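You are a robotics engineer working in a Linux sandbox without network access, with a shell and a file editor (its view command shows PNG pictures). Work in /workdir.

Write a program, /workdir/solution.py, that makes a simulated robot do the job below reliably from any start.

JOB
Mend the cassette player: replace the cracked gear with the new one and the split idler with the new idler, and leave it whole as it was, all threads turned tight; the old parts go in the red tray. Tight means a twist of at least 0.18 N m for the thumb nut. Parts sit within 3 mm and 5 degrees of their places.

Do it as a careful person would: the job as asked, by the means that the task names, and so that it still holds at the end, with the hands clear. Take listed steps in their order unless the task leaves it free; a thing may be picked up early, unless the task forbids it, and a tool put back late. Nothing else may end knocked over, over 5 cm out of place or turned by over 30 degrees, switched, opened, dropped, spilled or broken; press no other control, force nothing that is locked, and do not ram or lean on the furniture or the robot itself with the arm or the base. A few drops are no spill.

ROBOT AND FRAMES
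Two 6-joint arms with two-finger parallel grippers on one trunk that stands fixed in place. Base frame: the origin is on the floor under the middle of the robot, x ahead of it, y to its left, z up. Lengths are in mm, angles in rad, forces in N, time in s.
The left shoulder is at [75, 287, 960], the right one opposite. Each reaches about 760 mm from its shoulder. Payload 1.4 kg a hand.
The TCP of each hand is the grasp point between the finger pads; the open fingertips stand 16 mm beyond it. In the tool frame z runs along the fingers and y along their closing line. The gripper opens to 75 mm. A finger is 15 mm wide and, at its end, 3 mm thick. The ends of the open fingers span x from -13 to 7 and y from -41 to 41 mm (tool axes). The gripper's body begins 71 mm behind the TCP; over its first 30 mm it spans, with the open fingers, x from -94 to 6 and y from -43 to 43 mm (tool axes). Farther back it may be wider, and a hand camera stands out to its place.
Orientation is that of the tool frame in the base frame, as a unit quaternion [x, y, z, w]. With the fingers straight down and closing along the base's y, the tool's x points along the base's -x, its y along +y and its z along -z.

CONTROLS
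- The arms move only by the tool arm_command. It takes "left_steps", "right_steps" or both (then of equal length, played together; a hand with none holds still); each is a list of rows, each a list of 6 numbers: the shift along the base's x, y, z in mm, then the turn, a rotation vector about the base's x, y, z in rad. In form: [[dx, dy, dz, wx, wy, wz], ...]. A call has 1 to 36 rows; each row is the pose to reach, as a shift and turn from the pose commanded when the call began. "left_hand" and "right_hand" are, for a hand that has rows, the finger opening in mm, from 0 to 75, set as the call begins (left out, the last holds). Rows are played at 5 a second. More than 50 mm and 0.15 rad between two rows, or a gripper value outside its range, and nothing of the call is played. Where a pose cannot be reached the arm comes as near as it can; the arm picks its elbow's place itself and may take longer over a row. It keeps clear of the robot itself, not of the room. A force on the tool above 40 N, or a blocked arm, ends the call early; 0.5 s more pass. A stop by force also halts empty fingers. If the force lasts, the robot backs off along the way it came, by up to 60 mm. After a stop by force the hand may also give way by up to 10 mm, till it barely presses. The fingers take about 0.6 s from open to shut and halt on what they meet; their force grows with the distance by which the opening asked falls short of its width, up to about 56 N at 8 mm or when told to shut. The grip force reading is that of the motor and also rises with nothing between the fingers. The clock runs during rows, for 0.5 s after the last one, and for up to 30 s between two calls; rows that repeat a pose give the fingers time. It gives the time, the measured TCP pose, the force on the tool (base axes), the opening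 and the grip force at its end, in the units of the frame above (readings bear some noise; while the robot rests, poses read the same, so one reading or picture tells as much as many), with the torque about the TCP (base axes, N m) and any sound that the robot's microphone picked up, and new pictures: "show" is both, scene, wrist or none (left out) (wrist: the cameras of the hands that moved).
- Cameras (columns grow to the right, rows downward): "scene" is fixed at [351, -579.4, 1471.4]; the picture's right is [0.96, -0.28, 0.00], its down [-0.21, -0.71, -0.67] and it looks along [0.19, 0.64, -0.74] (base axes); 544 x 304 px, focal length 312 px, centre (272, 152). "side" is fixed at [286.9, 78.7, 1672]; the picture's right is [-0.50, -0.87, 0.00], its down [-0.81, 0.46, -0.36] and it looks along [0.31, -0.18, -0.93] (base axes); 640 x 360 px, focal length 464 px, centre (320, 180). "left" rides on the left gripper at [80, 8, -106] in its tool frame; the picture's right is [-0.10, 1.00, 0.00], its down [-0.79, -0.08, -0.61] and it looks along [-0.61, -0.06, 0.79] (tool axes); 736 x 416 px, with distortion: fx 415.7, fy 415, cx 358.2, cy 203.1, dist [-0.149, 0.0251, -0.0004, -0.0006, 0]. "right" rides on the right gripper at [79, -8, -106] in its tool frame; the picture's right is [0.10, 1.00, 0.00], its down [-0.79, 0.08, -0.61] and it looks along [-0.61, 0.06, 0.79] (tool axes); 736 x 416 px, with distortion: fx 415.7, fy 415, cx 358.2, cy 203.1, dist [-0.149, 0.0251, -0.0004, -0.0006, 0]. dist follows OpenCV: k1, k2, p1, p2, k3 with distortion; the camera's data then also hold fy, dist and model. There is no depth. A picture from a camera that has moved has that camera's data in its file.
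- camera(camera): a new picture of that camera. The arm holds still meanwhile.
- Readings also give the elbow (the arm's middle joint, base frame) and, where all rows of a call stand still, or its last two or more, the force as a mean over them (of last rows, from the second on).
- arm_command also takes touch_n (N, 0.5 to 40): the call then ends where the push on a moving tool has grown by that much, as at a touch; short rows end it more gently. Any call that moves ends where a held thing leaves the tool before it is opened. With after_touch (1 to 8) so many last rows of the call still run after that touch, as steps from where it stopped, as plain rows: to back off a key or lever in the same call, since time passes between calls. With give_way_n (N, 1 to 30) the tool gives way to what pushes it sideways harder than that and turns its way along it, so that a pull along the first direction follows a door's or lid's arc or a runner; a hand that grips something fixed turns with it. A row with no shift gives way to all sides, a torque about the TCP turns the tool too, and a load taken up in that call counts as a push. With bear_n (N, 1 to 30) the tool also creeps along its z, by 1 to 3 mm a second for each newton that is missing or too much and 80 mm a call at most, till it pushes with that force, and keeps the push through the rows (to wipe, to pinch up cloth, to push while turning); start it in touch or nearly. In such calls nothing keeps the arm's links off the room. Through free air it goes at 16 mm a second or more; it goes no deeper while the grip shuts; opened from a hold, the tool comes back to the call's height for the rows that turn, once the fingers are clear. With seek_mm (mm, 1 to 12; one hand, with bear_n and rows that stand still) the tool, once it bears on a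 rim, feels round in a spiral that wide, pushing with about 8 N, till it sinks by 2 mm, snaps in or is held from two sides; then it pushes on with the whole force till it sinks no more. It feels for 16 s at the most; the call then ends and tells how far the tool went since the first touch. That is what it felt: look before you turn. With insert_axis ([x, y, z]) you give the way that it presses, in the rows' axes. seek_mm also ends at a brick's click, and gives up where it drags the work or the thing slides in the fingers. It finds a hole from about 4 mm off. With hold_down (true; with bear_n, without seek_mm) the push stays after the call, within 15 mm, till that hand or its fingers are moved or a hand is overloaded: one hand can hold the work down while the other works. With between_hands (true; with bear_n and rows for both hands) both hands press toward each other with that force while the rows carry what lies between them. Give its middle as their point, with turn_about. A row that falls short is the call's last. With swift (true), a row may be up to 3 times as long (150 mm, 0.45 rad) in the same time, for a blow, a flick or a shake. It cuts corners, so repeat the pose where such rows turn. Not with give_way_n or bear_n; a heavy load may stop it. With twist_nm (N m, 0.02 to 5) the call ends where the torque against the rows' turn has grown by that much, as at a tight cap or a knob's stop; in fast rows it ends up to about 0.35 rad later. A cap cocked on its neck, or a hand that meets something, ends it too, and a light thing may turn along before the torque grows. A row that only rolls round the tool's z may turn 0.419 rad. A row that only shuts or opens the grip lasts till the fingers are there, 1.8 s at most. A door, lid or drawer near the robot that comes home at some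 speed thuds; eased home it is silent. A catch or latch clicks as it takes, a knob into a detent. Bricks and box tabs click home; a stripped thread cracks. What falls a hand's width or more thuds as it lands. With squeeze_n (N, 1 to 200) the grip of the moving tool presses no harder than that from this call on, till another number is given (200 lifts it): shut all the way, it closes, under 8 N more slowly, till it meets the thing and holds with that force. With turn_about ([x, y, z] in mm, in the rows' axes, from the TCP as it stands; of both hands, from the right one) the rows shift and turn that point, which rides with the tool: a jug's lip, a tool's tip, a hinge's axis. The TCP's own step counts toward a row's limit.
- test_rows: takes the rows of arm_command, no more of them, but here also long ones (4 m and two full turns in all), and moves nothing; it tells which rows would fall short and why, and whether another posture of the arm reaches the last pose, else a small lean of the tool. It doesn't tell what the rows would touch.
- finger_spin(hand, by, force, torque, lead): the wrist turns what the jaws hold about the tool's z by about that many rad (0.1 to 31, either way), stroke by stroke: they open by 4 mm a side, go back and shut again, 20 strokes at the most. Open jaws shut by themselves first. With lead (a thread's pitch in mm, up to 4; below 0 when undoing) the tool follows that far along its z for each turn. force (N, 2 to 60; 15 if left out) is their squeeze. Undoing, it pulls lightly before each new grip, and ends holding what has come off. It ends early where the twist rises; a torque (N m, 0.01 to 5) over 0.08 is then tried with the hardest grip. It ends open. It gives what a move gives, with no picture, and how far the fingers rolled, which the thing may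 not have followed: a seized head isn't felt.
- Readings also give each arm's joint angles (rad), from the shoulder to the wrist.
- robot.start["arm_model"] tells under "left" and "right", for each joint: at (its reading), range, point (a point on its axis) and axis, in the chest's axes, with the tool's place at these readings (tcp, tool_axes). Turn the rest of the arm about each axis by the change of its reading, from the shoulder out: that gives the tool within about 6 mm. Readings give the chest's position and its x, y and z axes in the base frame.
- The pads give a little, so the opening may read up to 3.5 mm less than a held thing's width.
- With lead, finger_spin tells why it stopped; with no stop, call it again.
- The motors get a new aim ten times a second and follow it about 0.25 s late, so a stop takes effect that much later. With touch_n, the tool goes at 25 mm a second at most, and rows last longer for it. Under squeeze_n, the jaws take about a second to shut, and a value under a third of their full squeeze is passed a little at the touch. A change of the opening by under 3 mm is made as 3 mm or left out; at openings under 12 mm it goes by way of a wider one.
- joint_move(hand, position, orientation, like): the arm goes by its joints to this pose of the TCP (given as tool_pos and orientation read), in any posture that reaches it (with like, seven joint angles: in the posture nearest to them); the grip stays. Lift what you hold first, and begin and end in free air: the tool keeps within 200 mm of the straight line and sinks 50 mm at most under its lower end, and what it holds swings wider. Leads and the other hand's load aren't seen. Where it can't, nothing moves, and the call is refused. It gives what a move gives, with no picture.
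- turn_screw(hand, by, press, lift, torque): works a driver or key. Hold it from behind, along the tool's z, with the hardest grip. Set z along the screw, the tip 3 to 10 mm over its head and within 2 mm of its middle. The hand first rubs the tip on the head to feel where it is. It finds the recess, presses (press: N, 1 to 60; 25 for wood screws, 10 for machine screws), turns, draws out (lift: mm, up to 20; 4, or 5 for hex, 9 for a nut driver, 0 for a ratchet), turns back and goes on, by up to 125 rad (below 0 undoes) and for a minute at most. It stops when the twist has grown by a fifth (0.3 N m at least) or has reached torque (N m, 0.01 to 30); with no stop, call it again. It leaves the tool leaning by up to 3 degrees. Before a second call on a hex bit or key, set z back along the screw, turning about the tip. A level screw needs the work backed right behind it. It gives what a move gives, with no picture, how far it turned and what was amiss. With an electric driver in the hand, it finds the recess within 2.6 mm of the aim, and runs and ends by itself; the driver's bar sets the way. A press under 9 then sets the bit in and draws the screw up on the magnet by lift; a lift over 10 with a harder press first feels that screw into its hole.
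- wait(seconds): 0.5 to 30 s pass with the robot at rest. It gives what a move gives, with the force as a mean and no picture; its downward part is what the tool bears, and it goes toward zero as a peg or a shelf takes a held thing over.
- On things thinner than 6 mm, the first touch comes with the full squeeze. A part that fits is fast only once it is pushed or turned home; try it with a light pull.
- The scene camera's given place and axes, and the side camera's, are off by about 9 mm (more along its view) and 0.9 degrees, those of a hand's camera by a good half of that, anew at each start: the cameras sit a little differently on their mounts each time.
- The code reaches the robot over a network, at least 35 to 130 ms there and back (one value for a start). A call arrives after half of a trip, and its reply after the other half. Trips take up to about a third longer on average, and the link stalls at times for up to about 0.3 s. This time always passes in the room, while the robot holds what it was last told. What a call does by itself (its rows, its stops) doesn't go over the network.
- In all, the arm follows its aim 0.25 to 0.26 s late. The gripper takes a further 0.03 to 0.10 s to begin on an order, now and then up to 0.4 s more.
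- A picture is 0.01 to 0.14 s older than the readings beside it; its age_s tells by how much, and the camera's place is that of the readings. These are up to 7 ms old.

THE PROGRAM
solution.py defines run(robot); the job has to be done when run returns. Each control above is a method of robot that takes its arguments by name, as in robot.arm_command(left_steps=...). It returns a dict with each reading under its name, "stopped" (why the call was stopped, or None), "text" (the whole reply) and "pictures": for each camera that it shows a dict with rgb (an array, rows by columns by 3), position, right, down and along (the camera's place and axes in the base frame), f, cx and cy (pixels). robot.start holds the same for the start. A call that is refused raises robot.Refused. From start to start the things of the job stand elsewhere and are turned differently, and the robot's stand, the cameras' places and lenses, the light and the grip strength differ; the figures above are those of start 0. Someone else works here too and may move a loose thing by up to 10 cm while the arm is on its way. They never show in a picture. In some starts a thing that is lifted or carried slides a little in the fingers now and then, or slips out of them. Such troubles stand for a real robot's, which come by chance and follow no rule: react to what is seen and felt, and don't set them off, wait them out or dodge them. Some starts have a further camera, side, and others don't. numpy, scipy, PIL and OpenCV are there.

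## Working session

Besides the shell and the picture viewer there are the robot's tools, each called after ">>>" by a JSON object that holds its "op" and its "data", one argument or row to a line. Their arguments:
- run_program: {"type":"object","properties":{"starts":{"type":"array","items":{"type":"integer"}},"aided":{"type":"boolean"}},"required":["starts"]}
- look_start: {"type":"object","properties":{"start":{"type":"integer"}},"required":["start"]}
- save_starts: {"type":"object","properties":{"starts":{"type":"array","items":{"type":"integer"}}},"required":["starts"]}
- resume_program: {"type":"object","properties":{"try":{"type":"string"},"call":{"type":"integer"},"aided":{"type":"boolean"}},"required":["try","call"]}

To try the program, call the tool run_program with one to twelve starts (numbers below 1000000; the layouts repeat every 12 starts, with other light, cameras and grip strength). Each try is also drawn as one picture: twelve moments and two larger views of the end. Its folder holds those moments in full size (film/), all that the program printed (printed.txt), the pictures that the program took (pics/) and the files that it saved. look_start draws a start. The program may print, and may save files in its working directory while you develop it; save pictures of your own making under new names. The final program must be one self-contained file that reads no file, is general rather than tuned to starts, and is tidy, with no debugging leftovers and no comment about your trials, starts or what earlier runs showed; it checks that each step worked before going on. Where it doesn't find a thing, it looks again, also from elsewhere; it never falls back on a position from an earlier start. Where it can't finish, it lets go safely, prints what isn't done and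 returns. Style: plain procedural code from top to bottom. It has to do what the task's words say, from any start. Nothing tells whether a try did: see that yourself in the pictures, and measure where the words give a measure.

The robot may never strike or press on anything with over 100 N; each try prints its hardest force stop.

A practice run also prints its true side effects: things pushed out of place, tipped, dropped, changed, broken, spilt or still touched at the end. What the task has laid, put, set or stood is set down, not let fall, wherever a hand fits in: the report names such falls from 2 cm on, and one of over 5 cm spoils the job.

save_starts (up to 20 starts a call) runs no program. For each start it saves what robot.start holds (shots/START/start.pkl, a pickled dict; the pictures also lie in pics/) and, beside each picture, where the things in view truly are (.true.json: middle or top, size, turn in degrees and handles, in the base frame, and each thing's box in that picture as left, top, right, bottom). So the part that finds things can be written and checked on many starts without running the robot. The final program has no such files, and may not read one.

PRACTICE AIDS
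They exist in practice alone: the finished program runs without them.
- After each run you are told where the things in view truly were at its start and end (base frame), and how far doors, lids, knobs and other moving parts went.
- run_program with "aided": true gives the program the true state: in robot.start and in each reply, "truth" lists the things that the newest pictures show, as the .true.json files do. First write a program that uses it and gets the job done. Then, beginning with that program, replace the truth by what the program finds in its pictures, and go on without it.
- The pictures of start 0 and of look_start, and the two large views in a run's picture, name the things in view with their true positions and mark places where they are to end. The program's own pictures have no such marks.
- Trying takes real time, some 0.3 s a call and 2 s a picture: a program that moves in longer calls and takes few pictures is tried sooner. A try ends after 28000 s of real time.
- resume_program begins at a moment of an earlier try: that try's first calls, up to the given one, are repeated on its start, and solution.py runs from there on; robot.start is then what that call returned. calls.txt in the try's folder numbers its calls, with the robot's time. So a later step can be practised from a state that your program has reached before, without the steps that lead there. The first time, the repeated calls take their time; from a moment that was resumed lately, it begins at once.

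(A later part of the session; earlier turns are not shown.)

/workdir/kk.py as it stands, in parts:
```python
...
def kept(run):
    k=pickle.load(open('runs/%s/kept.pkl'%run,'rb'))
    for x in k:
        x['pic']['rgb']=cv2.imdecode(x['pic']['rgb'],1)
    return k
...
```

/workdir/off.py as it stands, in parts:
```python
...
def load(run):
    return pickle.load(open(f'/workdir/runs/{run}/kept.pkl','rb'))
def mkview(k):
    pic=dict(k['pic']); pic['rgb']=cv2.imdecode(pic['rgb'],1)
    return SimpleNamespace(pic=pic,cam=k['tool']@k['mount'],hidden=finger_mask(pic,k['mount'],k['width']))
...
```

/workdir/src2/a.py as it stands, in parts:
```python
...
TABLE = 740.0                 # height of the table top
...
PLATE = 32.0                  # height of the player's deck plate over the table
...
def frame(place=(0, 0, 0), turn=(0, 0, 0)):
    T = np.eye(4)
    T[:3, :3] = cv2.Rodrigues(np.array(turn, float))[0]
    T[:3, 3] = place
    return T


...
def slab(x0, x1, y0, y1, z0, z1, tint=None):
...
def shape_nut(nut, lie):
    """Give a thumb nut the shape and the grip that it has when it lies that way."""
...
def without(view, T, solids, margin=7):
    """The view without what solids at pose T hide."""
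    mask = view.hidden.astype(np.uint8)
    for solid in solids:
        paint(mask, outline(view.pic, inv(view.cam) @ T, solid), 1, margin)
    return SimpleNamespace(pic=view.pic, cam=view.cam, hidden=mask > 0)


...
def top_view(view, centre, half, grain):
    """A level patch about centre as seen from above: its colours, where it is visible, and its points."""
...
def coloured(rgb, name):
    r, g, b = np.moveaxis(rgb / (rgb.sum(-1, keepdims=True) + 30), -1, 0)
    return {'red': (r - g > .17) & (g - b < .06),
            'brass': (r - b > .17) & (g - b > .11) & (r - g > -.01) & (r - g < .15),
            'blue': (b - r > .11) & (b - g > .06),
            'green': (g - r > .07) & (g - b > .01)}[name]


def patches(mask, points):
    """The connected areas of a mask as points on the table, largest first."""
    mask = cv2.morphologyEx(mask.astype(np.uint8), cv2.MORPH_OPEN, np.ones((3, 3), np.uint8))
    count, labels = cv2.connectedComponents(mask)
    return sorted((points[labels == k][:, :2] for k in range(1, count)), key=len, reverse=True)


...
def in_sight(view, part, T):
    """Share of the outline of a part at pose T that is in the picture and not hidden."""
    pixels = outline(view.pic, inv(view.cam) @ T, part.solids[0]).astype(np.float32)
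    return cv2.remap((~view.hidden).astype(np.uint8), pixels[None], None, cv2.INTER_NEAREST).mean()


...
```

```bash
cd /workdir; awk '/=== step 11/{p=1} p' runs/059_start259/log.txt | grep -v "   look\|steps" | cut -c1-260 | head -150
```

```text
1232 #3659 === step 11 mount outer thumb nut call 726
1232 #3659 spot outer thumb nut [ 358. -150.] yaw 0.0 room 39 cost 7 [330, 330]
1232 #3659 take outer thumb nut right pitch 0.0 cost 0.9 d 502 turn -1.8
1244 #3660    see outer thumb nut 0.15 0.45 0.15 0.48 [-0.5  1.6 -0.6 -0.  -0.   0. ]
1244 #3661    see outer thumb nut 0.16 0.50 0.16 0.44 [ 2.   1.2  2.1  0.8 -4.9  0. ]
1244 #3662    see outer thumb nut 0.25 0.41 0.28 0.47 [ 1.3  0.8  0.1 -0.   0.   0. ]
1244 #3663    see outer thumb nut 0.29 0.48 0.30 0.48 [-0.3  0.3 -2.7  7.2 -1.6  0. ]
1244 #3664    see outer thumb nut 0.02 0.46 0.02 0.48 [ 2.2  3.1  0.  -0.  -0.  -0.5]
1244 #3665    see outer thumb nut 0.00 0.51 0.00 0.51 [-0.5  0.3  0.6  0.  -0.   3.6]
1244 #3666    see outer thumb nut 0.00 0.52 0.00 0.52 [-0.4  0.2  1.2 -0.   0.  -0.8]
1244 #3667    see outer thumb nut 0.00 0.46 0.00 0.46 [-1.5 -0.7  0.2  0.  -0.   2.3]
1244 #3668    see outer thumb nut 0.00 0.43 0.00 0.41 [-0.  -0.7  0.4  0.   0.   1.4]
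1244 #3669    see outer thumb nut 0.01 0.51 0.01 0.47 [-0.1  1.1  0.   0.   0.   5.5]
1244 #3670    see outer thumb nut 0.02 0.48 0.02 0.48 [-0.7  0.3  0.3 -0.   0.  -2. ]
1244 #3671    see outer thumb nut 0.00 0.50 0.00 0.49 [-0.7  0.1 -0.1 -0.  -0.   3.4]
1244 #3672    see outer thumb nut 0.01 0.45 0.01 0.47 [-0.4  0.3  1.4  0.  -0.  -0.5]
1244 #3673    see outer thumb nut 0.01 0.43 0.01 0.46 [-1.4 -1.2  0.5  0.  -0.  -2.4]
1244 #3674    see outer thumb nut 0.00 0.52 0.00 0.40 [-0.3 -0.1  0.6  0.   0.   3.2]
1244 #3675    see outer thumb nut 0.01 0.47 0.01 0.48 [-0.4  2.4 -0.2  0.   0.  -1.5]
1244 #3675    lie [('upright', '0.48'), ('neck up', '0.59'), ('on edge', '0.57')]
1244 #3675 === recover call 730
1244 #3675 SURPRISE lie tip [632.5  45.4  44.9] ax [-0.2  0.2] yaw -54 q2 0.99 q5 1.67 w 38.5 F [0.7, -1.0, 1.2] Mz 0.01 lead [-1.1  0.4 -4.   0.1  0.5 -0.4] [('thumb nut', [433.0, 416.0, 747.0], -54.0, 0), ('thumb nut', [429.0, -207.0, 757.0], 51.0, 90)]
1247 #3675 tipping 330 [(np.float64(5.380089073726792), 'right', array([ 370., -420.]), np.float64(4.71238898038469))]
1247 #3675 take outer thumb nut right pitch 0.0 cost 0.9 d 503 turn -1.8
1262 #3676    see outer thumb nut 0.09 0.48 0.15 0.48 [-1.1 -0.3 -0.3  0.   0.   0. ]
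1262 #3677    see outer thumb nut 0.10 0.47 0.16 0.48 [-0.9 -2.3 -2.4 -6.8 -2.3  0. ]
1262 #3678    see outer thumb nut 0.28 0.49 0.27 0.49 [ 1.5  0.7 -0.1  0.  -0.   0. ]
1262 #3679    see outer thumb nut 0.32 0.52 0.29 0.50 [-0.7 -2.  -3.6 -6.3  2.3 -0. ]
1262 #3680    see outer thumb nut 0.02 0.48 0.02 0.48 [ 2.7  1.5  0.1 -0.  -0.  -0.3]
1262 #3681    see outer thumb nut 0.00 0.45 0.00 0.52 [ 1.9  1.  -0.7 -0.   0.  -1.5]
1262 #3682    see outer thumb nut 0.00 0.52 0.00 0.52 [-0.2  0.2  0.7  0.  -0.  -2.2]
1262 #3683    see outer thumb nut 0.00 0.46 0.00 0.52 [-1.2  0.   0.4 -0.   0.  -1.2]
1262 #3684    see outer thumb nut 0.01 0.50 0.00 0.47 [ 0.6  1.8  0.4  0.1  0.  -0.3]
1262 #3685    see outer thumb nut 0.01 0.47 0.01 0.50 [ 0.9  2.1 -0.2 -0.  -0.  -2.8]
1262 #3686    see outer thumb nut 0.02 0.47 0.02 0.49 [ 2.5  1.5  0.  -0.  -0.  -0.5]
1262 #3687    see outer thumb nut 0.00 0.44 0.00 0.54 [ 1.7  1.  -1.1 -0.   0.  -0.8]
1262 #3688    see outer thumb nut 0.00 0.48 0.01 0.43 [ 1.  -0.5  0.1  0.  -0.   1.1]
1262 #3689    see outer thumb nut 0.01 0.48 0.01 0.46 [-0.1 -0.3 -0.3 -0.   0.   1.9]
1262 #3690    see outer thumb nut 0.00 0.42 0.00 0.46 [ 0.3  1.9 -0.2 -0.1 -0.   1.5]
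1262 #3691    see outer thumb nut 0.01 0.50 0.01 0.44 [ 0.1  0.8  0.3 -0.   0.  -1.1]
1262 #3691    lie [('upright', '0.48'), ('neck up', '0.61'), ('on edge', '0.59')]
1262 #3692    see outer thumb nut 0.28 0.49 0.27 0.46 [-0.  -0.  -0.1  0.  -0.   0. ]
1262 #3693    see outer thumb nut 0.32 0.50 0.27 0.47 [-0.1  0.3 -0.4  2.7 -0.9  0. ]
1265 #3694    see outer thumb nut 0.29 0.47 0.29 0.47 [-0.4  0.9 -0.6 -0.  -0.   0. ]
1265 #3695    see outer thumb nut 0.30 0.52 0.30 0.51 [-0.1  1.3  1.3  0.6  5.4  0. ]
1272 #3695    floor False -8.8 -9.4 [-0.   0.9 -2.2]
1276 #3696    see outer thumb nut 0.23 0.40 0.28 0.46 [ 2.   0.   0.4 -0.  -0.  -0. ]
1276 #3697    see outer thumb nut 0.21 0.48 0.30 0.46 [ 1.7  2.   6.2  2.4  8.3 -0. ]
1284 #3697    slid [ 0. 30.]
1284 #3697 === recover call 756
1284 #3697 SURPRISE part tip [630.4  50.1   0.8] ax [-0.1 -0.4] yaw -54 q2 1.02 q5 1.68 w 0.0 F [7.6, -9.9, -2.3] Mz 0.01 lead [-0.8  1.7 -1.1 -0.2  0.5  0.1] [('thumb nut', [433.0, 416.0, 747.0], -54.0, 0), ('thumb nut', [429.0, -207.0, 757.0], 51.0, 90)]
1291 #3698    see outer thumb nut 0.24 0.37 0.29 0.40 [-1.5 -2.9  0.3 -0.  -0.  -0. ]
1291 #3699    see outer thumb nut 0.27 0.42 0.30 0.41 [ 2.2 -0.3 -4.1  1.5 -2.8  0. ]
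1291 #3700    see outer thumb nut 0.15 0.15 0.23 0.29 [ 4.6 -3.8  1.2  0.   0.  -0. ]
1291 #3701    see outer thumb nut 0.14 0.33 0.34 0.33 [-15.   -4.3  -8.2   1.3  -7.5   0. ]
1291 #3702    see outer thumb nut 0.34 0.31 0.33 0.31 [ 3.6  2.4  1.  -0.   0.  -0. ]
1291 #3703    see outer thumb nut 0.28 0.31 0.38 0.39 [  6.3  -1.   -1.4 -15.3  13.1  -0. ]
1291 #3704    see outer thumb nut 0.24 0.36 0.26 0.38 [-0.5 -0.4  0.8  0.   0.  -0. ]
1291 #3705    see outer thumb nut 0.38 0.36 0.37 0.37 [-8.3 -2.4 13.9  5.2 -0.8 -0. ]
1291 #3706    see outer thumb nut 0.14 0.48 0.17 0.48 [ 1.3  0.7  0.3 -0.  -0.  -0. ]
1291 #3707    see outer thumb nut 0.15 0.49 0.23 0.50 [ 0.   1.2  2.8 -6.4  2.8 -0. ]
1291 #3707 pick out outer thumb nut [('0.62', array([ 428.3, -677.2,  740. ])), ('0.48', array([ 367.8, -710.2,  740.3])), ('0.40', array([ 426.5, -592.2,  740.3]))]
1291 #3707 spot outer thumb nut [ 358. -150.] yaw 0.0 room 39 cost 7 [330, 330]
1291 #3707 take outer thumb nut right pitch 0.3 cost 3.0 d 523 turn -0.0
1298 #3708    see outer thumb nut 0.11 0.17 0.24 0.16 [-11.1   4.2  -0.3   0.   -0.   -0. ]
1298 #3709    see outer thumb nut 0.10 0.19 0.22 0.20 [ -4.8  -2.7 -18.1   7.6   2.6  -0. ]
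1298 #3710    see outer thumb nut 0.15 0.12 0.30 0.14 [-9.5  1.9 -0.2  0.  -0.   0. ]
1298 #3711    see outer thumb nut 0.18 0.14 0.39 0.15 [ -2.1  -5.6 -15.6  -1.1  -8.3  -0. ]
1298 #3712    see outer thumb nut 0.09 0.22 0.11 0.21 [ 2.8 -1.6  0.2  0.   0.  -1.2]
1298 #3713    see outer thumb nut 0.14 0.21 0.31 0.27 [-9.7 -7.7  0.5  0.  -0.   2.2]
1298 #3714    see outer thumb nut 0.19 0.19 0.17 0.28 [ 0.7 -4.6  0.1 -0.   0.   4.2]
1298 #3715    see outer thumb nut 0.11 0.30 0.11 0.31 [-0.5 -1.9  0.4  0.   0.   1.3]
1298 #3716    see outer thumb nut 0.12 0.18 0.11 0.29 [ 0.5 -2.3  0.5 -0.  -0.  -1.9]
1298 #3717    see outer thumb nut 0.08 0.20 0.09 0.20 [ 3.3 -3.9 -1.  -0.  -0.  -2.1]
1298 #3718    see outer thumb nut 0.09 0.20 0.15 0.20 [ 2.5 -1.7  0.3  0.   0.  -0.8]
1298 #3719    see outer thumb nut 0.14 0.18 0.31 0.25 [-13.6  -3.2  -0.5  -0.    0.    4.5]
1298 #3720    see outer thumb nut 0.12 0.24 0.15 0.22 [ 1.5 -1.2  0.5  0.  -0.   1.1]
1298 #3721    see outer thumb nut 0.11 0.29 0.11 0.24 [ 0.8 -2.4 -1.  -0.   0.  -1.6]
1298 #3722    see outer thumb nut 0.12 0.26 0.11 0.27 [ 0.9 -2.5  0.1 -0.  -0.  -0.2]
1298 #3723    see outer thumb nut 0.10 0.24 0.10 0.25 [ 1.9 -1.7  0.4 -0.  -0.   0.1]
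1298 #3723    lie [('upright', '0.24'), ('neck up', '0.42'), ('on edge', '0.36')]
1298 #3723 === recover call 763
1298 #3723 SURPRISE part tip [663.9  53.9  46.4] ax [11.2 12.3] yaw 48 q2 0.94 q5 -0.04 w 38.8 F [0.9, 0.2, 1.2] Mz 0.02 lead [-2.   0.4 -4.2 -0.2 -0.3 -0.4] [('thumb nut', [433.0, 416.0, 747.0], -54.0, 0), ('thumb nut', [429.0, -207.0, 757.0], 51.0, 90)]
1303 #3724    see outer thumb nut 0.21 0.28 0.21 0.31 [ 1.3  0.6  1.   0.  -0.  -0. ]
1303 #3725    see outer thumb nut 0.24 0.30 0.22 0.26 [-1.8  1.7  1.8  6.6  5.7 -0.1]
1303 #3726    see outer thumb nut 0.25 0.35 0.21 0.39 [-2.9 -0.7 -0.7  0.  -0.   0. ]
1303 #3727    see outer thumb nut 0.31 0.32 0.27 0.40 [-0.7 -1.3 -2.4 -1.5 -9.   0. ]
1303 #3728    see outer thumb nut 0.20 0.19 0.23 0.37 [ 7.8  1.   2.1 -0.   0.   0. ]
1303 #3729    see outer thumb nut 0.26 0.20 0.28 0.38 [ 3.9 -1.1  5.5 -8.3 11.6  0.1]
1303 #3730    see outer thumb nut 0.09 0.17 0.13 0.19 [ 3.4  0.3  0.8  0.   0.  -0. ]
1303 #3731    see outer thumb nut 0.08 0.23 0.27 0.16 [-11.1  -1.7  -4.2  -0.1   0.3  -0. ]
1303 #3732    see outer thumb nut 0.29 0.31 0.29 0.33 [ 0.8  2.4 -0.8 -0.   0.   0. ]
1303 #3733    see outer thumb nut 0.34 0.36 0.33 0.37 [ 2.5  2.2 -2.7 -4.1  5.6  0. ]
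1303 #3733 pick out outer thumb nut [('0.62', array([ 417. , -679.2,  740. ])), ('0.39', array([ 414.9, -597. ,  739.3])), ('0.37', array([ 584.5, -518.7,  742.1]))]
1303 #3733 spot outer thumb nut [ 358. -150.] yaw 0.0 room 39 cost 7 [330, 330]
1303 #3733 take outer thumb nut right pitch 0.3 cost 3.0 d 517 turn -0.0
1310 #3734    see outer thumb nut 0.18 0.22 0.28 0.28 [-5.8  4.6 -0.9  0.   0.   0. ]
1310 #3735    see outer thumb nut 0.19 0.24 0.34 0.39 [-9.4 -2.6 -2.  -8.7  5.7 -0. ]
1310 #3736    see outer thumb nut 0.38 0.22 0.38 0.35 [-4.3  2.5 -0.7 -0.  -0.  -0. ]
1310 #3737    see outer thumb nut 0.40 0.31 0.40 0.37 [-2.9  1.2 -4.2 11.4  7.9 -0. ]
1310 #3738    see outer thumb nut 0.17 0.15 0.32 0.15 [-10.6   7.7  -1.   -0.    0.    4.9]
1310 #3739    see outer thumb nut 0.18 0.28 0.36 0.25 [-9.3 -0.9  0.1 -0.   0.   4.7]
1310 #3740    see outer thumb nut 0.25 0.28 0.24 0.33 [ 3.7 -2.5  0.8 -0.   0.   5.7]
1310 #3741    see outer thumb nut 0.12 0.22 0.22 0.20 [-1.  -0.3  0.  -0.  -0.  -0.2]
1310 #3742    see outer thumb nut 0.19 0.20 0.22 0.25 [ 6.3 -1.   1.3  0.   0.  -0.6]
1310 #3743    see outer thumb nut 0.11 0.18 0.21 0.24 [ 5.2 -3.6  0.7  0.   0.  -1.4]
1310 #3744    see outer thumb nut 0.12 0.19 0.33 0.19 [-12.1   7.3   0.   -0.    0.   -2.4]
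1310 #3745    see outer thumb nut 0.32 0.20 0.30 0.40 [-10.2  -1.7  -0.5   0.   -0.    0.5]
1310 #3746    see outer thumb nut 0.15 0.28 0.23 0.22 [ 3.4 -2.2  1.2 -0.   0.   5.6]
1310 #3747    see outer thumb nut 0.13 0.21 0.19 0.22 [ 4.8 -0.8  0.5  0.   0.   2.6]
1310 #3748    see outer thumb nut 0.19 0.21 0.29 0.24 [-7.6  6.7 -0.5  0.  -0.   5.4]
1310 #3749    see outer thumb nut 0.12 0.16 0.21 0.17 [-10.9   6.1  -0.6  -0.   -0.    3.4]
1310 #3749    lie [('upright', '0.31'), ('neck up', '0.50'), ('on edge', '0.45')]
1310 #3749 === recover call 770
1310 #3749 SURPRISE part tip [666.6  44.5  49.9] ax [11.8 12.7] yaw 46 q2 1.02 q5 -0.04 w 38.8 F [-0.2, -0.2, 0.3] Mz 0.05 lead [-3.8  1.3 -6.7 -0.2  0.  -0.1] [('thumb nut', [433.0, 416.0, 747.0], -54.0, 0), ('thumb nut', [429.0, -207.0, 757.0], 51.0, 90)]
1315 #3750    see outer thumb nut 0.24 0.39 0.24 0.41 [-2.5  0.   0.3 -0.  -0.  -0. ]
1315 #3751    see outer thumb nut 0.23 0.43 0.26 0.39 [-3.8  0.2  5.2 -1.9 -4.5  0. ]
1315 #3752    see outer thumb nut 0.11 0.33 0.22 0.25 [ 6.2 -2.3  1.  -0.  -0.   0. ]
1315 #3753    see outer thumb nut 0.12 0.36 0.27 0.26 [ 1.5  1.2  1.6 15.8 14.9 -0.2]
1315 #3754    see outer thumb nut 0.20 0.39 0.18 0.39 [ 1.5  1.4  0.9 -0.   0.  -0. ]
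1315 #3755    see outer thumb nut 0.25 0.43 0.20 0.42 [ 0.8  0.8  2.1 -2.9  0.1  0. ]
1315 #3756    see outer thumb nut 0.14 0.33 0.10 0.33 [-2.6  0.6 -0.7 -0.   0.  -0. ]
1315 #3757    see outer thumb nut 0.14 0.33 0.31 0.37 [-5.   0.2  1.  -0.1  3.5 -0. ]
1315 #3758    see outer thumb nut 0.12 0.18 0.12 0.21 [ 3.5 -0.8  0.5  0.   0.  -0. ]
1315 #3759    see outer thumb nut 0.13 0.33 0.10 0.36 [-0.4 -0.8  3.  -1.2 17.7  0. ]
1315 #3759 pick out outer thumb nut [('0.41', array([ 425.1, -608.7,  740.3])), ('0.39', array([ 492. , -599.8,  740.9])), ('0.33', array([ 587. , -516.6,  739.3]))]
1319 #3760    see outer thumb nut 0.22 0.34 0.21 0.34 [ 0.7  0.1 -1.2 -0.  -0.   0. ]
1319 #3761    see outer thumb nut 0.26 0.42 0.26 0.48 [-2.2  0.6 -0.9  7.2  5.7 -0.1]
1319 #3762    see outer thumb nut 0.19 0.26 0.17 0.26 [ 0.9  1.6 -0.   0.   0.   0. ]
1319 #3763    see outer thumb nut 0.22 0.30 0.20 0.33 [-0.9  0.1  5.6 12.8  8.5 -0.2]
1319 #3764    see outer thumb nut 0.34 0.23 0.35 0.28 [ 4.   1.4  0.5 -0.   0.   0. ]
1319 #3765    see outer thumb nut 0.34 0.33 0.36 0.37 [-7.5  2.3  3.  10.5  3.1  0. ]
1319 #3766    see outer thumb nut 0.34 0.38 0.34 0.36 [-0.8  1.2 -0.4 -0.   0.   0. ]
1319 #3767    see outer thumb nut 0.32 0.37 0.34 0.38 [ 3.2 -0.7 -5.3 -5.7 -8.1  0. ]
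1319 #3768    see outer thumb nut 0.33 0.39 0.33 0.39 [ 0.1  0.1  0.3 -0.  -0.  -0. ]
1319 #3769    see outer thumb nut 0.34 0.39 0.36 0.40 [-2.5 -0.4  4.6 -6.7  0.5 -0. ]
1319 #3769 pick out outer thumb nut [('0.62', array([ 410.2, -766.6,  740. ])), ('0.62', array([ 337.8, -586.6,  740. ])), ('0.40', array([ 336.9, -644.1,  739.1]))]
1319 #3769 spot outer thumb nut [ 358. -150.] yaw 0.0 room 39 cost 7 [330, 330]
1319 #3769 take outer thumb nut right pitch 0.5 cost 5.2 d 577 turn -0.0
1326 #3770    see outer thumb nut 0.13 0.20 0.11 0.18 [-1.4  2.2 -0.1  0.  -0.   0. ]
1326 #3771    see outer thumb nut 0.11 0.25 0.22 0.21 [ -2.    2.    5.1  -1.6 -14.    0.1]
1326 #3772    see outer thumb nut 0.18 0.12 0.18 0.13 [-1.9 -1.3 -0.8  0.  -0.   0. ]
1326 #3773    see outer thumb nut 0.19 0.21 0.25 0.23 [-1.1 -1.8 -2.5  4.9  1.  -0. ]
1326 #3774    see outer thumb nut 0.15 0.21 0.15 0.19 [-0.   0.7 -0.5 -0.  -0.  -4.6]
1326 #3775    see outer thumb nut 0.18 0.22 0.27 0.29 [-1.7 -6.   0.1  0.   0.  -1.5]
1326 #3776    see outer thumb nut 0.13 0.28 0.15 0.27 [ 0.5 -0.7  1.5  0.  -0.   2.6]
1326 #3777    see outer thumb nut 0.16 0.23 0.16 0.21 [ 0.1  1.2  0.3 -0.  -0.   1.4]
1326 #3778    see outer thumb nut 0.22 0.26 0.20 0.27 [ 0.7  1.3  0.5 -0.  -0.   3.9]
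1326 #3779    see outer thumb nut 0.15 0.20 0.15 0.21 [ 3.7 -1.1  0.6 -0.  -0.  -0.3]
1326 #3780    see outer thumb nut 0.12 0.27 0.17 0.19 [ 0.5 -1.8  1.  -0.  -0.  -2.1]
```

```bash
cd /workdir; awk '/SLIP/{p=1} /=== step 2/{p=0} p' runs/059_start259/log.txt | grep -v "   look\|steps\|   see" | cut -c1-300 | head -40; echo; grep -A14 "=== step 15" runs/059_start252/log.txt | head -3; awk '/=== step 15/{p=1} p' runs/059_start252/log.txt | grep -v "   look" | cut -c1-250
```

```text
 338 #83 SLIP outer thumb nut [ 65.6  -0.6 100.1] [('thumb nut', [430.0, 44.0, 808.0], -95.0, 0), ('thumb nut', [429.0, -207.0, 757.0], 51.0, 90)]
 340 #83 === recover call 185
 340 #83 SURPRISE part tip [ 64.6  -0.3 128.8] ax [ 0.  -0.9] yaw -148 q2 1.38 q5 -1.44 w 0.0 F [1.4, 0.9, 0.0] Mz -0.02 lead [ 0.2  0.4  2.  -0.  -0.1  0.1] [('thumb nut', [430.0, 44.0, 808.0], -95.0, 0), ('thumb nut', [429.0, -207.0, 757.0], 51.0, 90)]
 347 #85    sits False 0.20 up -4.7
 357 #268 perched outer thumb nut [('0.36', array([ 427.4, -121. ,  792.5]), '43'), ('0.29', array([404.1, -77.9, 797. ]), '34'), ('0.29', array([ 426.2, -119.4,  772.3]), '48'), ('0.29', array([ 410.6, -120. ,  780.1]), '31')]
 364 #278 pick out outer thumb nut [('0.47', array([337.6,  67.8, 738.5])), ('0.41', array([327. , -69. , 766.5])), ('0.38', array([327.5, -43.8, 766.3]))]
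 367 #288 pick out outer thumb nut [('0.40', array([333.2, -48.4, 765.7])), ('0.39', array([338.2,  -0.7, 763.1])), ('0.39', array([332.3, -72.7, 766.7]))]
 371 #294 pick out outer thumb nut [('0.41', array([333.,  30., 766.])), ('0.40', array([330. , -14.4, 766. ])), ('0.38', array([328. , -59.3, 765.1]))]
 371 #474 perched outer thumb nut [('0.48', array([332.2, -53.6, 754. ]), '45'), ('0.48', array([331.4, -53.9, 749.6]), '41'), ('0.47', array([332.2, -53.7, 753.8]), '45'), ('0.47', array([331.2, -53.4, 754.9]), '45')]
 378 #482 pick out outer thumb nut [('0.50', array([241.5, -41.6, 739.1])), ('0.37', array([ 417.6, -197.3,  750.4])), ('0.34', array([340.9, -81.2, 740.3]))]
 381 #486 pick out outer thumb nut [('0.36', array([329.4, -71.7, 766.7])), ('0.23', array([412.5, -74.6, 771.4]))]
 386 #486 pick out outer thumb nut []
 386 #666 perched outer thumb nut [('0.50', array([325.8, -58. , 751.9]), '36'), ('0.48', array([337.3, -60. , 761.2]), '68'), ('0.48', array([333.2, -58.6, 748.8]), '6'), ('0.48', array([340.4, -59. , 754.6]), '66')]
 392 #668 pick out outer thumb nut [('0.33', array([412.9, -72.3, 771.7]))]
 395 #674 pick out outer thumb nut [('0.33', array([340.8,  38.9, 766.8])), ('0.30', array([339.1,  15.7, 767.2])), ('0.28', array([407.3, -70.5, 771.5]))]
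 400 #678 pick out outer thumb nut [('0.29', array([ 423. , -179.1,  747.5])), ('0.27', array([ 429.8, -154.7,  743.8]))]
 400 #858 perched outer thumb nut [('0.53', array([ 572.7, -171.4,  735.4]), '67'), ('0.52', array([ 571.6, -170.8,  736.9]), '67'), ('0.49', array([ 558.2, -161.8,  755.5]), '65'), ('0.49', array([ 558.1, -161.5,  756.6]), '68')]
 409 #862 pick out outer thumb nut [('0.34', array([334.2,  43.7, 765.7])), ('0.34', array([328.3, -45.7, 766. ]))]
 412 #864 pick out outer thumb nut [('0.37', array([334.7,  56.3, 765.4]))]
 416 #870 pick out outer thumb nut [('0.42', array([341.7,  48. , 766.7])), ('0.41', array([465.8, 132.1, 772.4])), ('0.36', array([466. ,  80.4, 776.3]))]
 416 #1050 perched outer thumb nut [('0.52', array([346.2,  55.8, 755.6]), '63'), ('0.51', array([345.6,  54.3, 753.2]), '62'), ('0.51', array([345.2,  52.9, 750.6]), '61'), ('0.49', array([339. ,  56.2, 745.5]), '11')]
 425 #1060 pick out outer thumb nut [('0.40', array([ 572.3, -445.2,  749.8])), ('0.38', array([ 419.5, -191. ,  743.8])), ('0.37', array([ 419.2, -203.4,  737. ]))]
 428 #1070 pick out outer thumb nut [('0.31', array([ 541.4, -429.5,  740.6])), ('0.29', array([ 566.4, -439.9,  740.3])), ('0.25', array([ 563.6, -447.7,  740. ]))]
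 432 #1080 pick out outer thumb nut [('0.51', array([ 259.7, -433.7,  740.5])), ('0.42', array([ 419. , -184.1,  743.8])), ('0.38', array([ 421.8, -194.6,  743.7]))]
 432 #1260 perched outer thumb nut [('0.70', array([ 404.7, -217.8,  739.2]), '68'), ('0.70', array([ 404.7, -184.6,  747.2]), '67'), ('0.62', array([ 397.5, -223.7,  764.3]), '67'), ('0.58', array([ 430.7, -268.4,  737.3]), '71')]
 432 #1260 spot outer thumb nut [ 358. -150.] yaw 0.0 room 39 cost 7 [330]
 432 #1260 take outer thumb nut right pitch 0.6 cost 218.6 d 368 turn 0.0
 443 #1260 SAID right hand out of reach, approached as far as the arm can: row 2 (row 2: joint 4 at its end (1 is at the shoulder); short by 13.0 mm and 0.052 rad)
 444 #1276    lie [('upright', '0.16'), ('neck up', '0.37'), ('on edge', '0.44')]
 444 #1276 === recover call 233
 444 #1276 SURPRISE part tip [206.7  -0.9  79.8] ax [-10.2 -25.7] yaw 103 q2 1.00 q5 -0.10 w 38.8 F [-4.7, 0.2, 0.4] Mz -0.01 lead [0. 0. 0. 0. 0. 0.] [('thumb nut', [430.0, 44.0, 808.0], -95.0, 0), ('thumb nut', [429.0, -207.0, 757.0], 51.0, 90)]
 448 #1288 pick out outer thumb nut [('0.33', array([326.8, -50.1, 766.6])), ('0.28', array([ 558. , -258.8,  741.5])), ('0.26', array([413.1, -65.1, 772.2]))]
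 452 #1294 pick out outer thumb nut [('0.50', array([248.8, -49.5, 740.9])), ('0.41', array([ 251.5, -146.6,  740.4])), ('0.31', array([332.6, -54.1, 766.3]))]
 456 #1306 pick out outer thumb nut [('0.40', array([ 420.8, -196.9,  744. ])), ('0.32', array([ 418.2, -183.5,  743.9])), ('0.31', array([413.5, -76.5, 772.2]))]
 456 #1486 perched outer thumb nut [('0.68', array([ 407.4, -192.7,  740.1]), '70'), ('0.53', array([ 426.1, -265.8,  753.3]), '71'), ('0.53', array([ 413. , -184.6,  741.1]), '45'), ('0.49', array([ 414.1, -185.6,  737.6]), '46')]
 456 #1486 spot outer thumb nut [ 358. -150.] yaw 0.0 room 39 cost 7 [330]
 456 #1486 take outer thumb nut right pitch 0.6 cost 256.6 d 378 turn -0.3
 466 #1486 SAID right hand out of reach, approached as far as the arm can: row 1 (row 1: joint 4 at its end (1 is at the shoulder); short by 4.0 mm and 0.017 rad)
 466 #1502    lie [('upright', '0.41'), ('neck up', '0.53'), ('on edge', '0.39')]
 466 #1502 === recover call 244

1549 #270 === step 15 put_back None call 925
1549 #270 shift right 3.141592653589793 0.30000000000000004 1.8666102097020671 [ 51.6 -32.1   0.    0.    0.   -9.5]
1554 #271    look 0.73 [-0.3  1.6 -0.   0.1  0.2 -0.2]
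1549 #270 === step 15 put_back None call 925
1549 #270 shift right 3.141592653589793 0.30000000000000004 1.8666102097020671 [ 51.6 -32.1   0.    0.    0.   -9.5]
1568 #273   drag [ 62.4 -25.   -2.8  -0.7  -2.   -9.7] lead [ 8.1  7.8 33.   2.  -1.8 -1. ] up 4.0 q2 1.29 [([406.0, -1.0, 778.0], -97.0, 2)]
1571 #274   drag [ 39.1 -13.6  -4.8  -1.   -2.9  -5. ] lead [17.4  5.7 30.9  2.4 -3.6 -1.3] up 6.0 q2 1.13 [([430.0, -10.0, 780.0], -101.0, 3)]
1574 #275   drag [ 24.8 -11.2  -6.2  -1.7  -4.5  -2.3] lead [30.2 -1.2 29.3  2.3 -6.  -2.4] up 7.5 q2 0.93 [([446.0, -12.0, 782.0], -104.0, 5)]
1578 #275 SAID stopped in row 8 (right hand): the held thing left the tool; the commanded pose is now the measured one
1578 #275 === recover call 949
1578 #275 SURPRISE way tip [-39.9  39.3  78.6] ax [-16.8   2.5] yaw 178 q2 0.73 q5 -0.69 w 0.0 F [-5.3, -2.7, 0.4] Mz 0.01 lead [0. 0. 0. 0. 0. 0.] []
1582 #276 find player 0.76
1587 #276 VERDICT ok
1587 #276 END cpu 37 calls 956 pics 147
```

```bash
cd /workdir; cat mont.py; cat off.py; python3 - <<'EOF'
import pickle,cv2,numpy as np
K=pickle.load(open('runs/059_start259/kept.pkl','rb'))
ims=[]
for k in K:
    if 355<k['t']<460:
        im=cv2.imdecode(k['pic']['rgb'],1)[:,:,::-1].copy()
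        cv2.putText(im,'%.0f'%k['t'],(10,30),0,1,(0,255,255),2)
        ims.append((k['t'],im))
print([round(t) for t,_ in ims])
sel=[im for t,im in ims if round(t) in (364,367,371,392,395,400,425,428,432,448,452,456)]
sel=[cv2.resize(im,None,fx=.8,fy=.8) for im in sel]
while len(sel)%3: sel.append(sel[0]*0)
cv2.imwrite('v.png',np.vstack([np.hstack(sel[i:i+3]) for i in range(0,len(sel),3)]))
EOF
```

```text
import sys,cv2,numpy as np
def mont(ims,out,cols=2,scale=1.0,labels=None):
    H=max(i.shape[0] for i in ims);W=max(i.shape[1] for i in ims)
    o=[]
    for k,i in enumerate(ims):
        c=np.zeros((H,W,3),np.uint8);c[:i.shape[0],:i.shape[1]]=i
        if scale!=1:c=cv2.resize(c,None,fx=scale,fy=scale,interpolation=cv2.INTER_CUBIC if scale>1 else cv2.INTER_AREA)
        if labels: cv2.putText(c,str(labels[k]),(4,14),0,0.5,(0,255,255),1)
        o.append(c)
    while len(o)%cols:o.append(np.zeros_like(o[0]))
    cv2.imwrite(out,np.vstack([np.hstack(o[i:i+cols]) for i in range(0,len(o),cols)]))
if __name__=='__main__':
    out,cols,scale=sys.argv[1],int(sys.argv[2]),float(sys.argv[3])
    fs=sys.argv[4:]
    mont([cv2.imread(f) for f in fs],out,cols,scale,[f.split('/')[-1] for f in fs])
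import pickle,cv2,numpy as np,sys,subprocess
src=''.join(open('/workdir/src2/'+f).read() for f in ('a.py','b.py','c.py','dev.py'))
exec(compile(src,'sol','exec'))
DEV.quiet=True
def log(*a): pass
def load(run):
    return pickle.load(open(f'/workdir/runs/{run}/kept.pkl','rb'))
def mkview(k):
    pic=dict(k['pic']); pic['rgb']=cv2.imdecode(pic['rgb'],1)
    return SimpleNamespace(pic=pic,cam=k['tool']@k['mount'],hidden=finger_mask(pic,k['mount'],k['width']))
def mkjob(k):
    job=SimpleNamespace(); describe_player(job)
    for p,(n,f,u,pl) in zip(job.parts,k['parts']):
        p.fitted,p.up,p.place=f,u,pl
    arm=SimpleNamespace(job=job,player=k['player'],mount=k['mount'],held=k['held'],part=next((p for p in job.parts if p.name==k['part']),None))
    return job,arm
def overlay(view,items,box=None,s=3):
    im=(255*(view.pic['rgb'][:,:,::-1]/255.)**.7).astype(np.uint8)
    x0,y0,x1,y1=box or (0,0,im.shape[1],im.shape[0])
    im=cv2.resize(im[y0:y1,x0:x1],None,fx=s,fy=s,interpolation=cv2.INTER_CUBIC)
    for pts,col in items:
        for p in project(view.pic,put(inv(view.cam),pts)):
            cv2.circle(im,(int((p[0]-x0+.5)*s),int((p[1]-y0+.5)*s)),1,col,-1)
    return im
def ring(T,x,y,r,z,n=36):
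    a=np.linspace(0,2*np.pi,n,endpoint=False)
    return put(T,np.c_[x+r*np.cos(a),y+r*np.sin(a),np.full(n,z)])
[357, 364, 367, 371, 378, 381, 386, 392, 395, 400, 409, 412, 416, 425, 428, 432, 444, 448, 452, 456]
```

View /workdir/v.png

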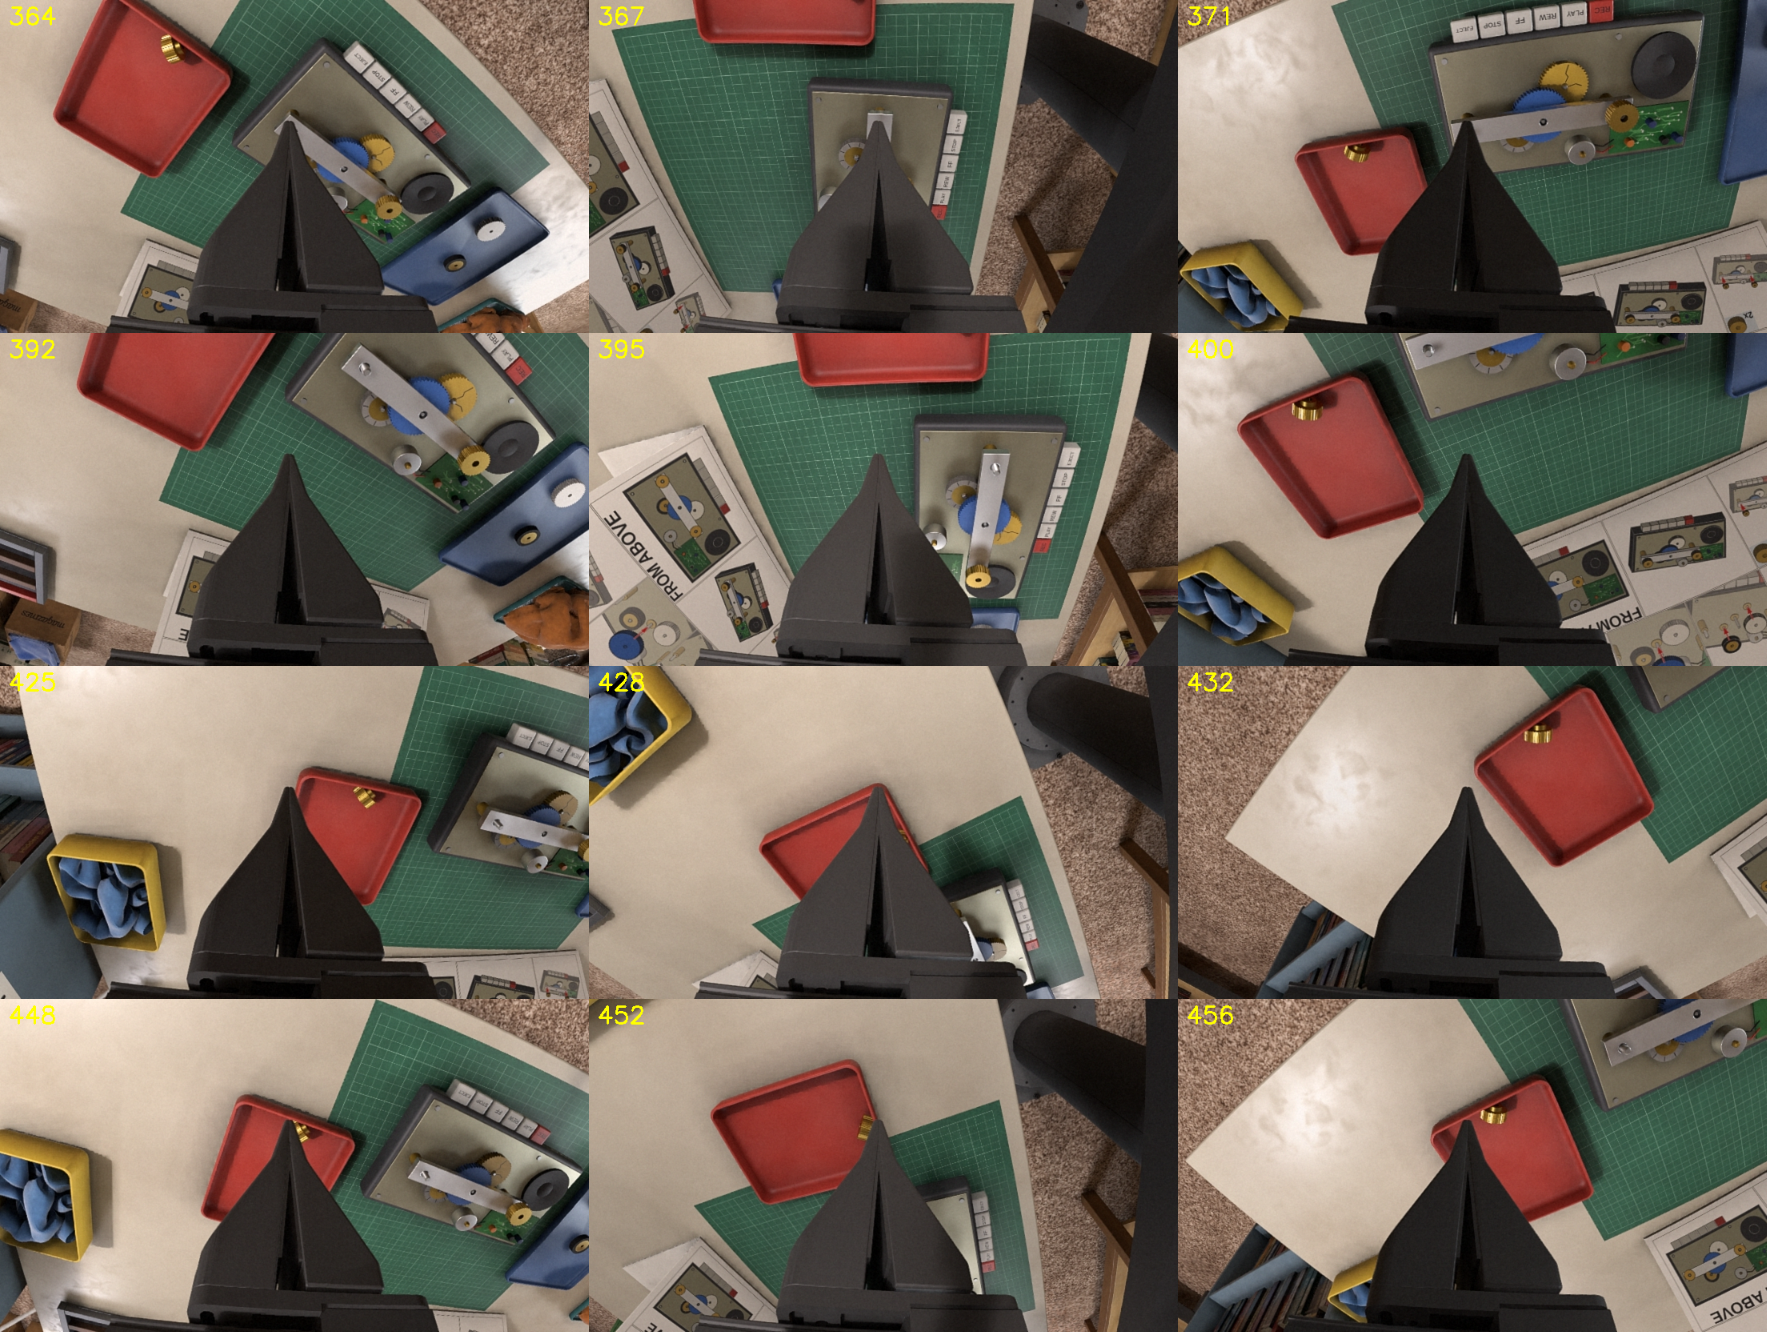

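```bash
cd /workdir; cat > t_brass.py <<'EOF'
from off import *
K=load('059_start259')
job=pickle.load(open('runs/059_start259/rk185.pkl','rb'))[0]
ims=[]
for k in K:
    if round(k['t']) in (364,371,400,425,432,448,452,456):
        v=mkview(k)
        rgb,seen,points=top_view(v,np.array([429,-207,751.]),(45,45),1.5)
        m=coloured(rgb,'brass')&seen
        ps=patches(m,points)
        print(round(k['t']),m.sum(),[(len(p),np.ptp(p,axis=0)) for p in ps[:3]], np.linalg.norm(job.clutter-[429,-207],axis=1).min())
        ims.append(cv2.resize(np.vstack([rgb[:,:,::-1],np.repeat(m[...,None],3,2)*255]).astype(np.uint8),None,fx=3.5,fy=3.5,interpolation=cv2.INTER_NEAREST))
cv2.imwrite('v.png',np.hstack(ims))
EOF
python3 t_brass.py
```

```text
364 93 [(34, array([9. , 7.5])), (12, array([3. , 4.5]))] 174.1551032843999
371 117 [(101, array([18. , 19.5])), (9, array([3., 3.]))] 174.1551032843999
400 97 [(35, array([7.5, 9. ])), (14, array([4.5, 4.5])), (9, array([3., 3.]))] 174.1551032843999
425 125 [(119, array([19.5, 22.5]))] 174.1551032843999
432 100 [(46, array([10.5, 15. ])), (9, array([3., 3.]))] 174.1551032843999
448 25 [] 174.1551032843999
452 29 [] 174.1551032843999
456 104 [(32, array([7.5, 7.5])), (15, array([4.5, 4.5])), (12, array([4.5, 3. ]))] 174.1551032843999
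```

View /workdir/v.png

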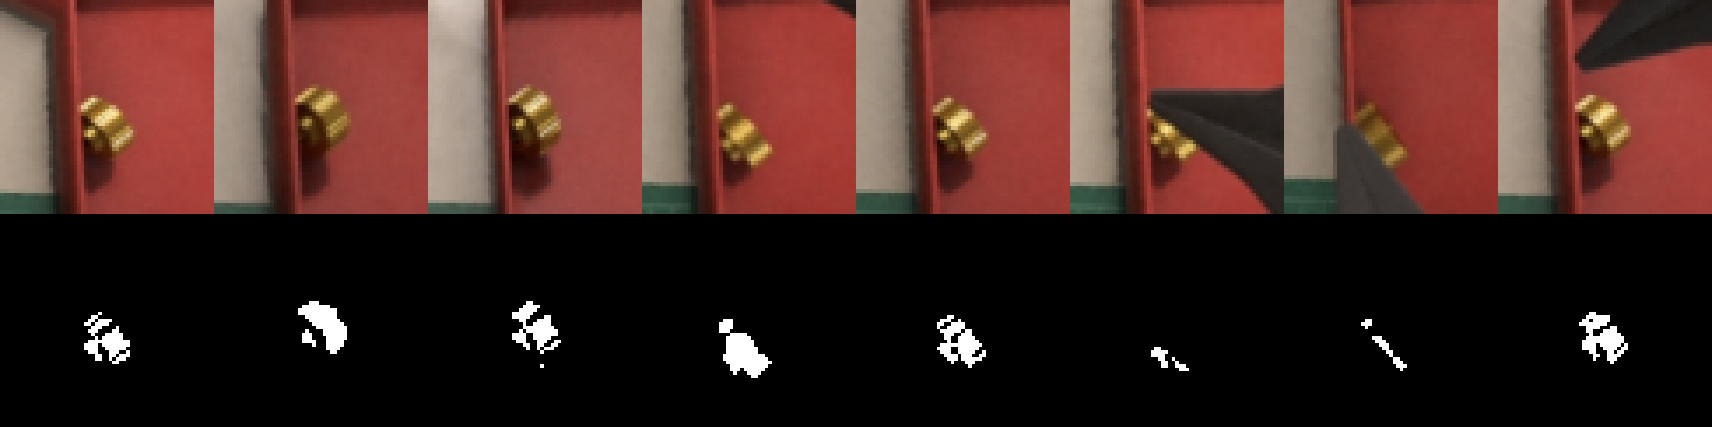

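```bash
cd /workdir; cat > t_brass2.py <<'EOF'
from off import *
import glob,os
from multiprocessing import Pool
def spot2(view, player, centre, half, close, lo):
    view = without(view, player, [slab(-76, 76, -44, 14, PLATE, 72)])
    rgb, seen, points = top_view(view, np.add(centre, [0, 0, 9]), (half, half), 1.5)
    m=(coloured(rgb, 'brass') & seen).astype(np.uint8)
    if close: m=cv2.morphologyEx(m,cv2.MORPH_CLOSE,np.ones((close,close),np.uint8))
    out=[]
    for patch in patches(m, points):
        if lo < len(patch) < 450 and np.ptp(patch, axis=0).max() < 45:
            c=patch.mean(0)
            r=np.linalg.norm(points[...,:2]-c,axis=2)
            col=rgb[(r<8)]
            ring=(r>20)&(r<28)&seen
            n=rgb/(rgb.sum(-1,keepdims=True)+30)
            out.append((c,len(patch),np.median((n[...,1]-n[...,2])[r<8]),np.median((n[...,1]-n[...,2])[ring]) if ring.any() else 0))
    return out
def work(d):
    try:
        K=pickle.load(open(d+'/kept.pkl','rb')); job=pickle.load(open(sorted(glob.glob(d+'/ck[1-9].pkl'))[-1],'rb'))[0]
    except Exception as e: return []
    res=[]
    for i,k in enumerate(K):
        if k['width']>3 or not k['truth'] or k['player'] is None or k['t']<150: continue
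        v=mkview(k)
        if v.cam[2,3]<TABLE+230: continue
        ray=v.cam[:3,:3]@[0,-.18,1]; c=v.cam[:3,3]+ray*(TABLE+2-v.cam[2,3])/ray[2]
        tr=[t for t in k['truth']]
        for close in (0,3,5):
            f=spot2(v,k['player'],c,220,close,50)
            for p,n,a,b in f:
                near=min(tr,key=lambda t:np.linalg.norm(np.array(t.get('centre',t.get('top',[0,0])))[:2]-p))
                dist=np.linalg.norm(np.array(near.get('centre',near.get('top',[0,0])))[:2]-p)
                res.append((d[-12:],i,close,'hit',near['name'] if dist<25 else 'none',n,a,b,p,np.linalg.norm(job.clutter-p,axis=1).min(),near.get('tilt'),near.get('centre',[0,0,0])[2]))
        for t in tr:
            if t['name']=='thumb nut' and t['centre'][2]<770 and np.abs(np.array(t['centre'])[:2]-c[:2]).max()<200:
                s=in_sight(v,shape_nut(job.nuts[0],'upright'),frame([*t['centre'][:2],t['centre'][2]-7]))
                if s>.9: res.append((d[-12:],i,None,'true',t['tilt'],t['centre']))
    return res
if __name__=='__main__':
    ds=sorted(glob.glob('runs/05[3-9]_start*')+glob.glob('runs/04[0-9]_start*')+glob.glob('runs/05[0-2]_start*'))
    with Pool(os.cpu_count()) as P: R=sum(P.map(work,ds),[])
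    pickle.dump(R,open('brass.pkl','wb')); print(len(ds),len(R))
EOF
nproc; time python3 t_brass2.py; cat > t_brass3.py <<'EOF'
import pickle,numpy as np,collections
R=pickle.load(open('brass.pkl','rb'))
T=[r for r in R if r[3]=='true']
for close in (0,3,5):
  for lo in (60,80,110):
    H=[r for r in R if r[2]==close and r[5]>lo]
    got=collections.Counter(); 
    for t in T:
        ok=any(h[:2]==t[:2] and np.linalg.norm(h[8]-t[5][:2])<15 for h in H)
        got[('edge' if 40<t[4]<140 else 'flat',ok)]+=1
    print(close,lo,dict(got),collections.Counter(h[4] for h in H if h[9]>15))
H=[r for r in R if r[2]==5 and r[5]>60]
for name in ('thumb nut','none'):
    a=np.array([(h[5],h[6],h[7],h[6]-h[7]) for h in H if h[4]==name and h[9]>15])
    print(name,len(a)); print(np.round(np.percentile(a,[0,2,10,50,90,98,100],axis=0),3))
EOF
python3 t_brass3.py
```

```text
2
86 2200
0 60 {('flat', True): 85, ('edge', True): 15, ('edge', False): 17, ('flat', False): 90} Counter({'thumb nut': 223, 'none': 200, 'split idler': 74, 'idler': 49, 'cracked gear': 21, 'reel wheel': 8, 'blue tray': 8, 'deck scrap': 5, 'bridge bar': 5})
0 80 {('flat', True): 84, ('edge', True): 11, ('edge', False): 21, ('flat', False): 91} Counter({'thumb nut': 207, 'none': 172, 'split idler': 65, 'idler': 42, 'cracked gear': 20, 'blue tray': 8, 'reel wheel': 6, 'deck scrap': 5, 'bridge bar': 3})
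0 110 {('flat', True): 83, ('edge', True): 7, ('edge', False): 25, ('flat', False): 92} Counter({'thumb nut': 179, 'none': 125, 'split idler': 55, 'idler': 39, 'cracked gear': 17, 'blue tray': 8, 'deck scrap': 5, 'reel wheel': 1})
3 60 {('flat', True): 85, ('edge', True): 23, ('edge', False): 9, ('flat', False): 90} Counter({'thumb nut': 231, 'none': 201, 'split idler': 74, 'idler': 49, 'cracked gear': 17, 'reel wheel': 8, 'blue tray': 8, 'deck scrap': 5, 'bridge bar': 5})
3 80 {('flat', True): 85, ('edge', True): 23, ('edge', False): 9, ('flat', False): 90} Counter({'thumb nut': 220, 'none': 172, 'split idler': 66, 'idler': 42, 'cracked gear': 16, 'blue tray': 8, 'reel wheel': 6, 'deck scrap': 5, 'bridge bar': 3})
3 110 {('flat', True): 84, ('edge', True): 19, ('edge', False): 13, ('flat', False): 91} Counter({'thumb nut': 193, 'none': 123, 'split idler': 58, 'idler': 39, 'cracked gear': 13, 'blue tray': 8, 'deck scrap': 5, 'reel wheel': 1, 'bridge bar': 1})
5 60 {('flat', True): 85, ('edge', True): 25, ('edge', False): 7, ('flat', False): 90} Counter({'thumb nut': 231, 'none': 214, 'split idler': 74, 'idler': 48, 'cracked gear': 17, 'reel wheel': 8, 'blue tray': 8, 'deck scrap': 5, 'bridge bar': 5})
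5 80 {('flat', True): 85, ('edge', True): 25, ('edge', False): 7, ('flat', False): 90} Counter({'thumb nut': 221, 'none': 177, 'split idler': 66, 'idler': 41, 'cracked gear': 16, 'blue tray': 8, 'reel wheel': 7, 'deck scrap': 5, 'bridge bar': 3})
5 110 {('flat', True): 84, ('edge', True): 24, ('edge', False): 8, ('flat', False): 91} Counter({'thumb nut': 198, 'none': 129, 'split idler': 59, 'idler': 38, 'cracked gear': 13, 'blue tray': 8, 'deck scrap': 5, 'reel wheel': 1, 'bridge bar': 1})
thumb nut 231
[[6.100e+01 1.410e-01 9.000e-03 6.700e-02]
 [6.900e+01 1.510e-01 1.400e-02 1.000e-01]
 [1.020e+02 1.650e-01 2.000e-02 1.180e-01]
 [2.320e+02 1.910e-01 4.000e-02 1.400e-01]
 [2.700e+02 2.010e-01 7.000e-02 1.670e-01]
 [3.126e+02 2.070e-01 8.700e-02 1.750e-01]
 [3.830e+02 2.340e-01 1.310e-01 2.030e-01]]
none 214
[[ 6.1000e+01  9.3000e-02 -1.4800e-01 -8.0000e-03]
 [ 6.3000e+01  1.0800e-01 -4.1000e-02  1.1000e-02]
 [ 7.2000e+01  1.1600e-01 -3.0000e-03  6.0000e-02]
 [ 1.5400e+02  1.8300e-01  2.5000e-02  1.5300e-01]
 [ 2.4100e+02  2.0100e-01  6.0000e-02  1.9000e-01]
 [ 2.9748e+02  2.0900e-01  1.0200e-01  2.2900e-01]
 [ 4.0700e+02  2.1800e-01  1.1600e-01  3.5000e-01]]
real	0m17.106s
user	0m24.431s
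sys	0m5.670s
```

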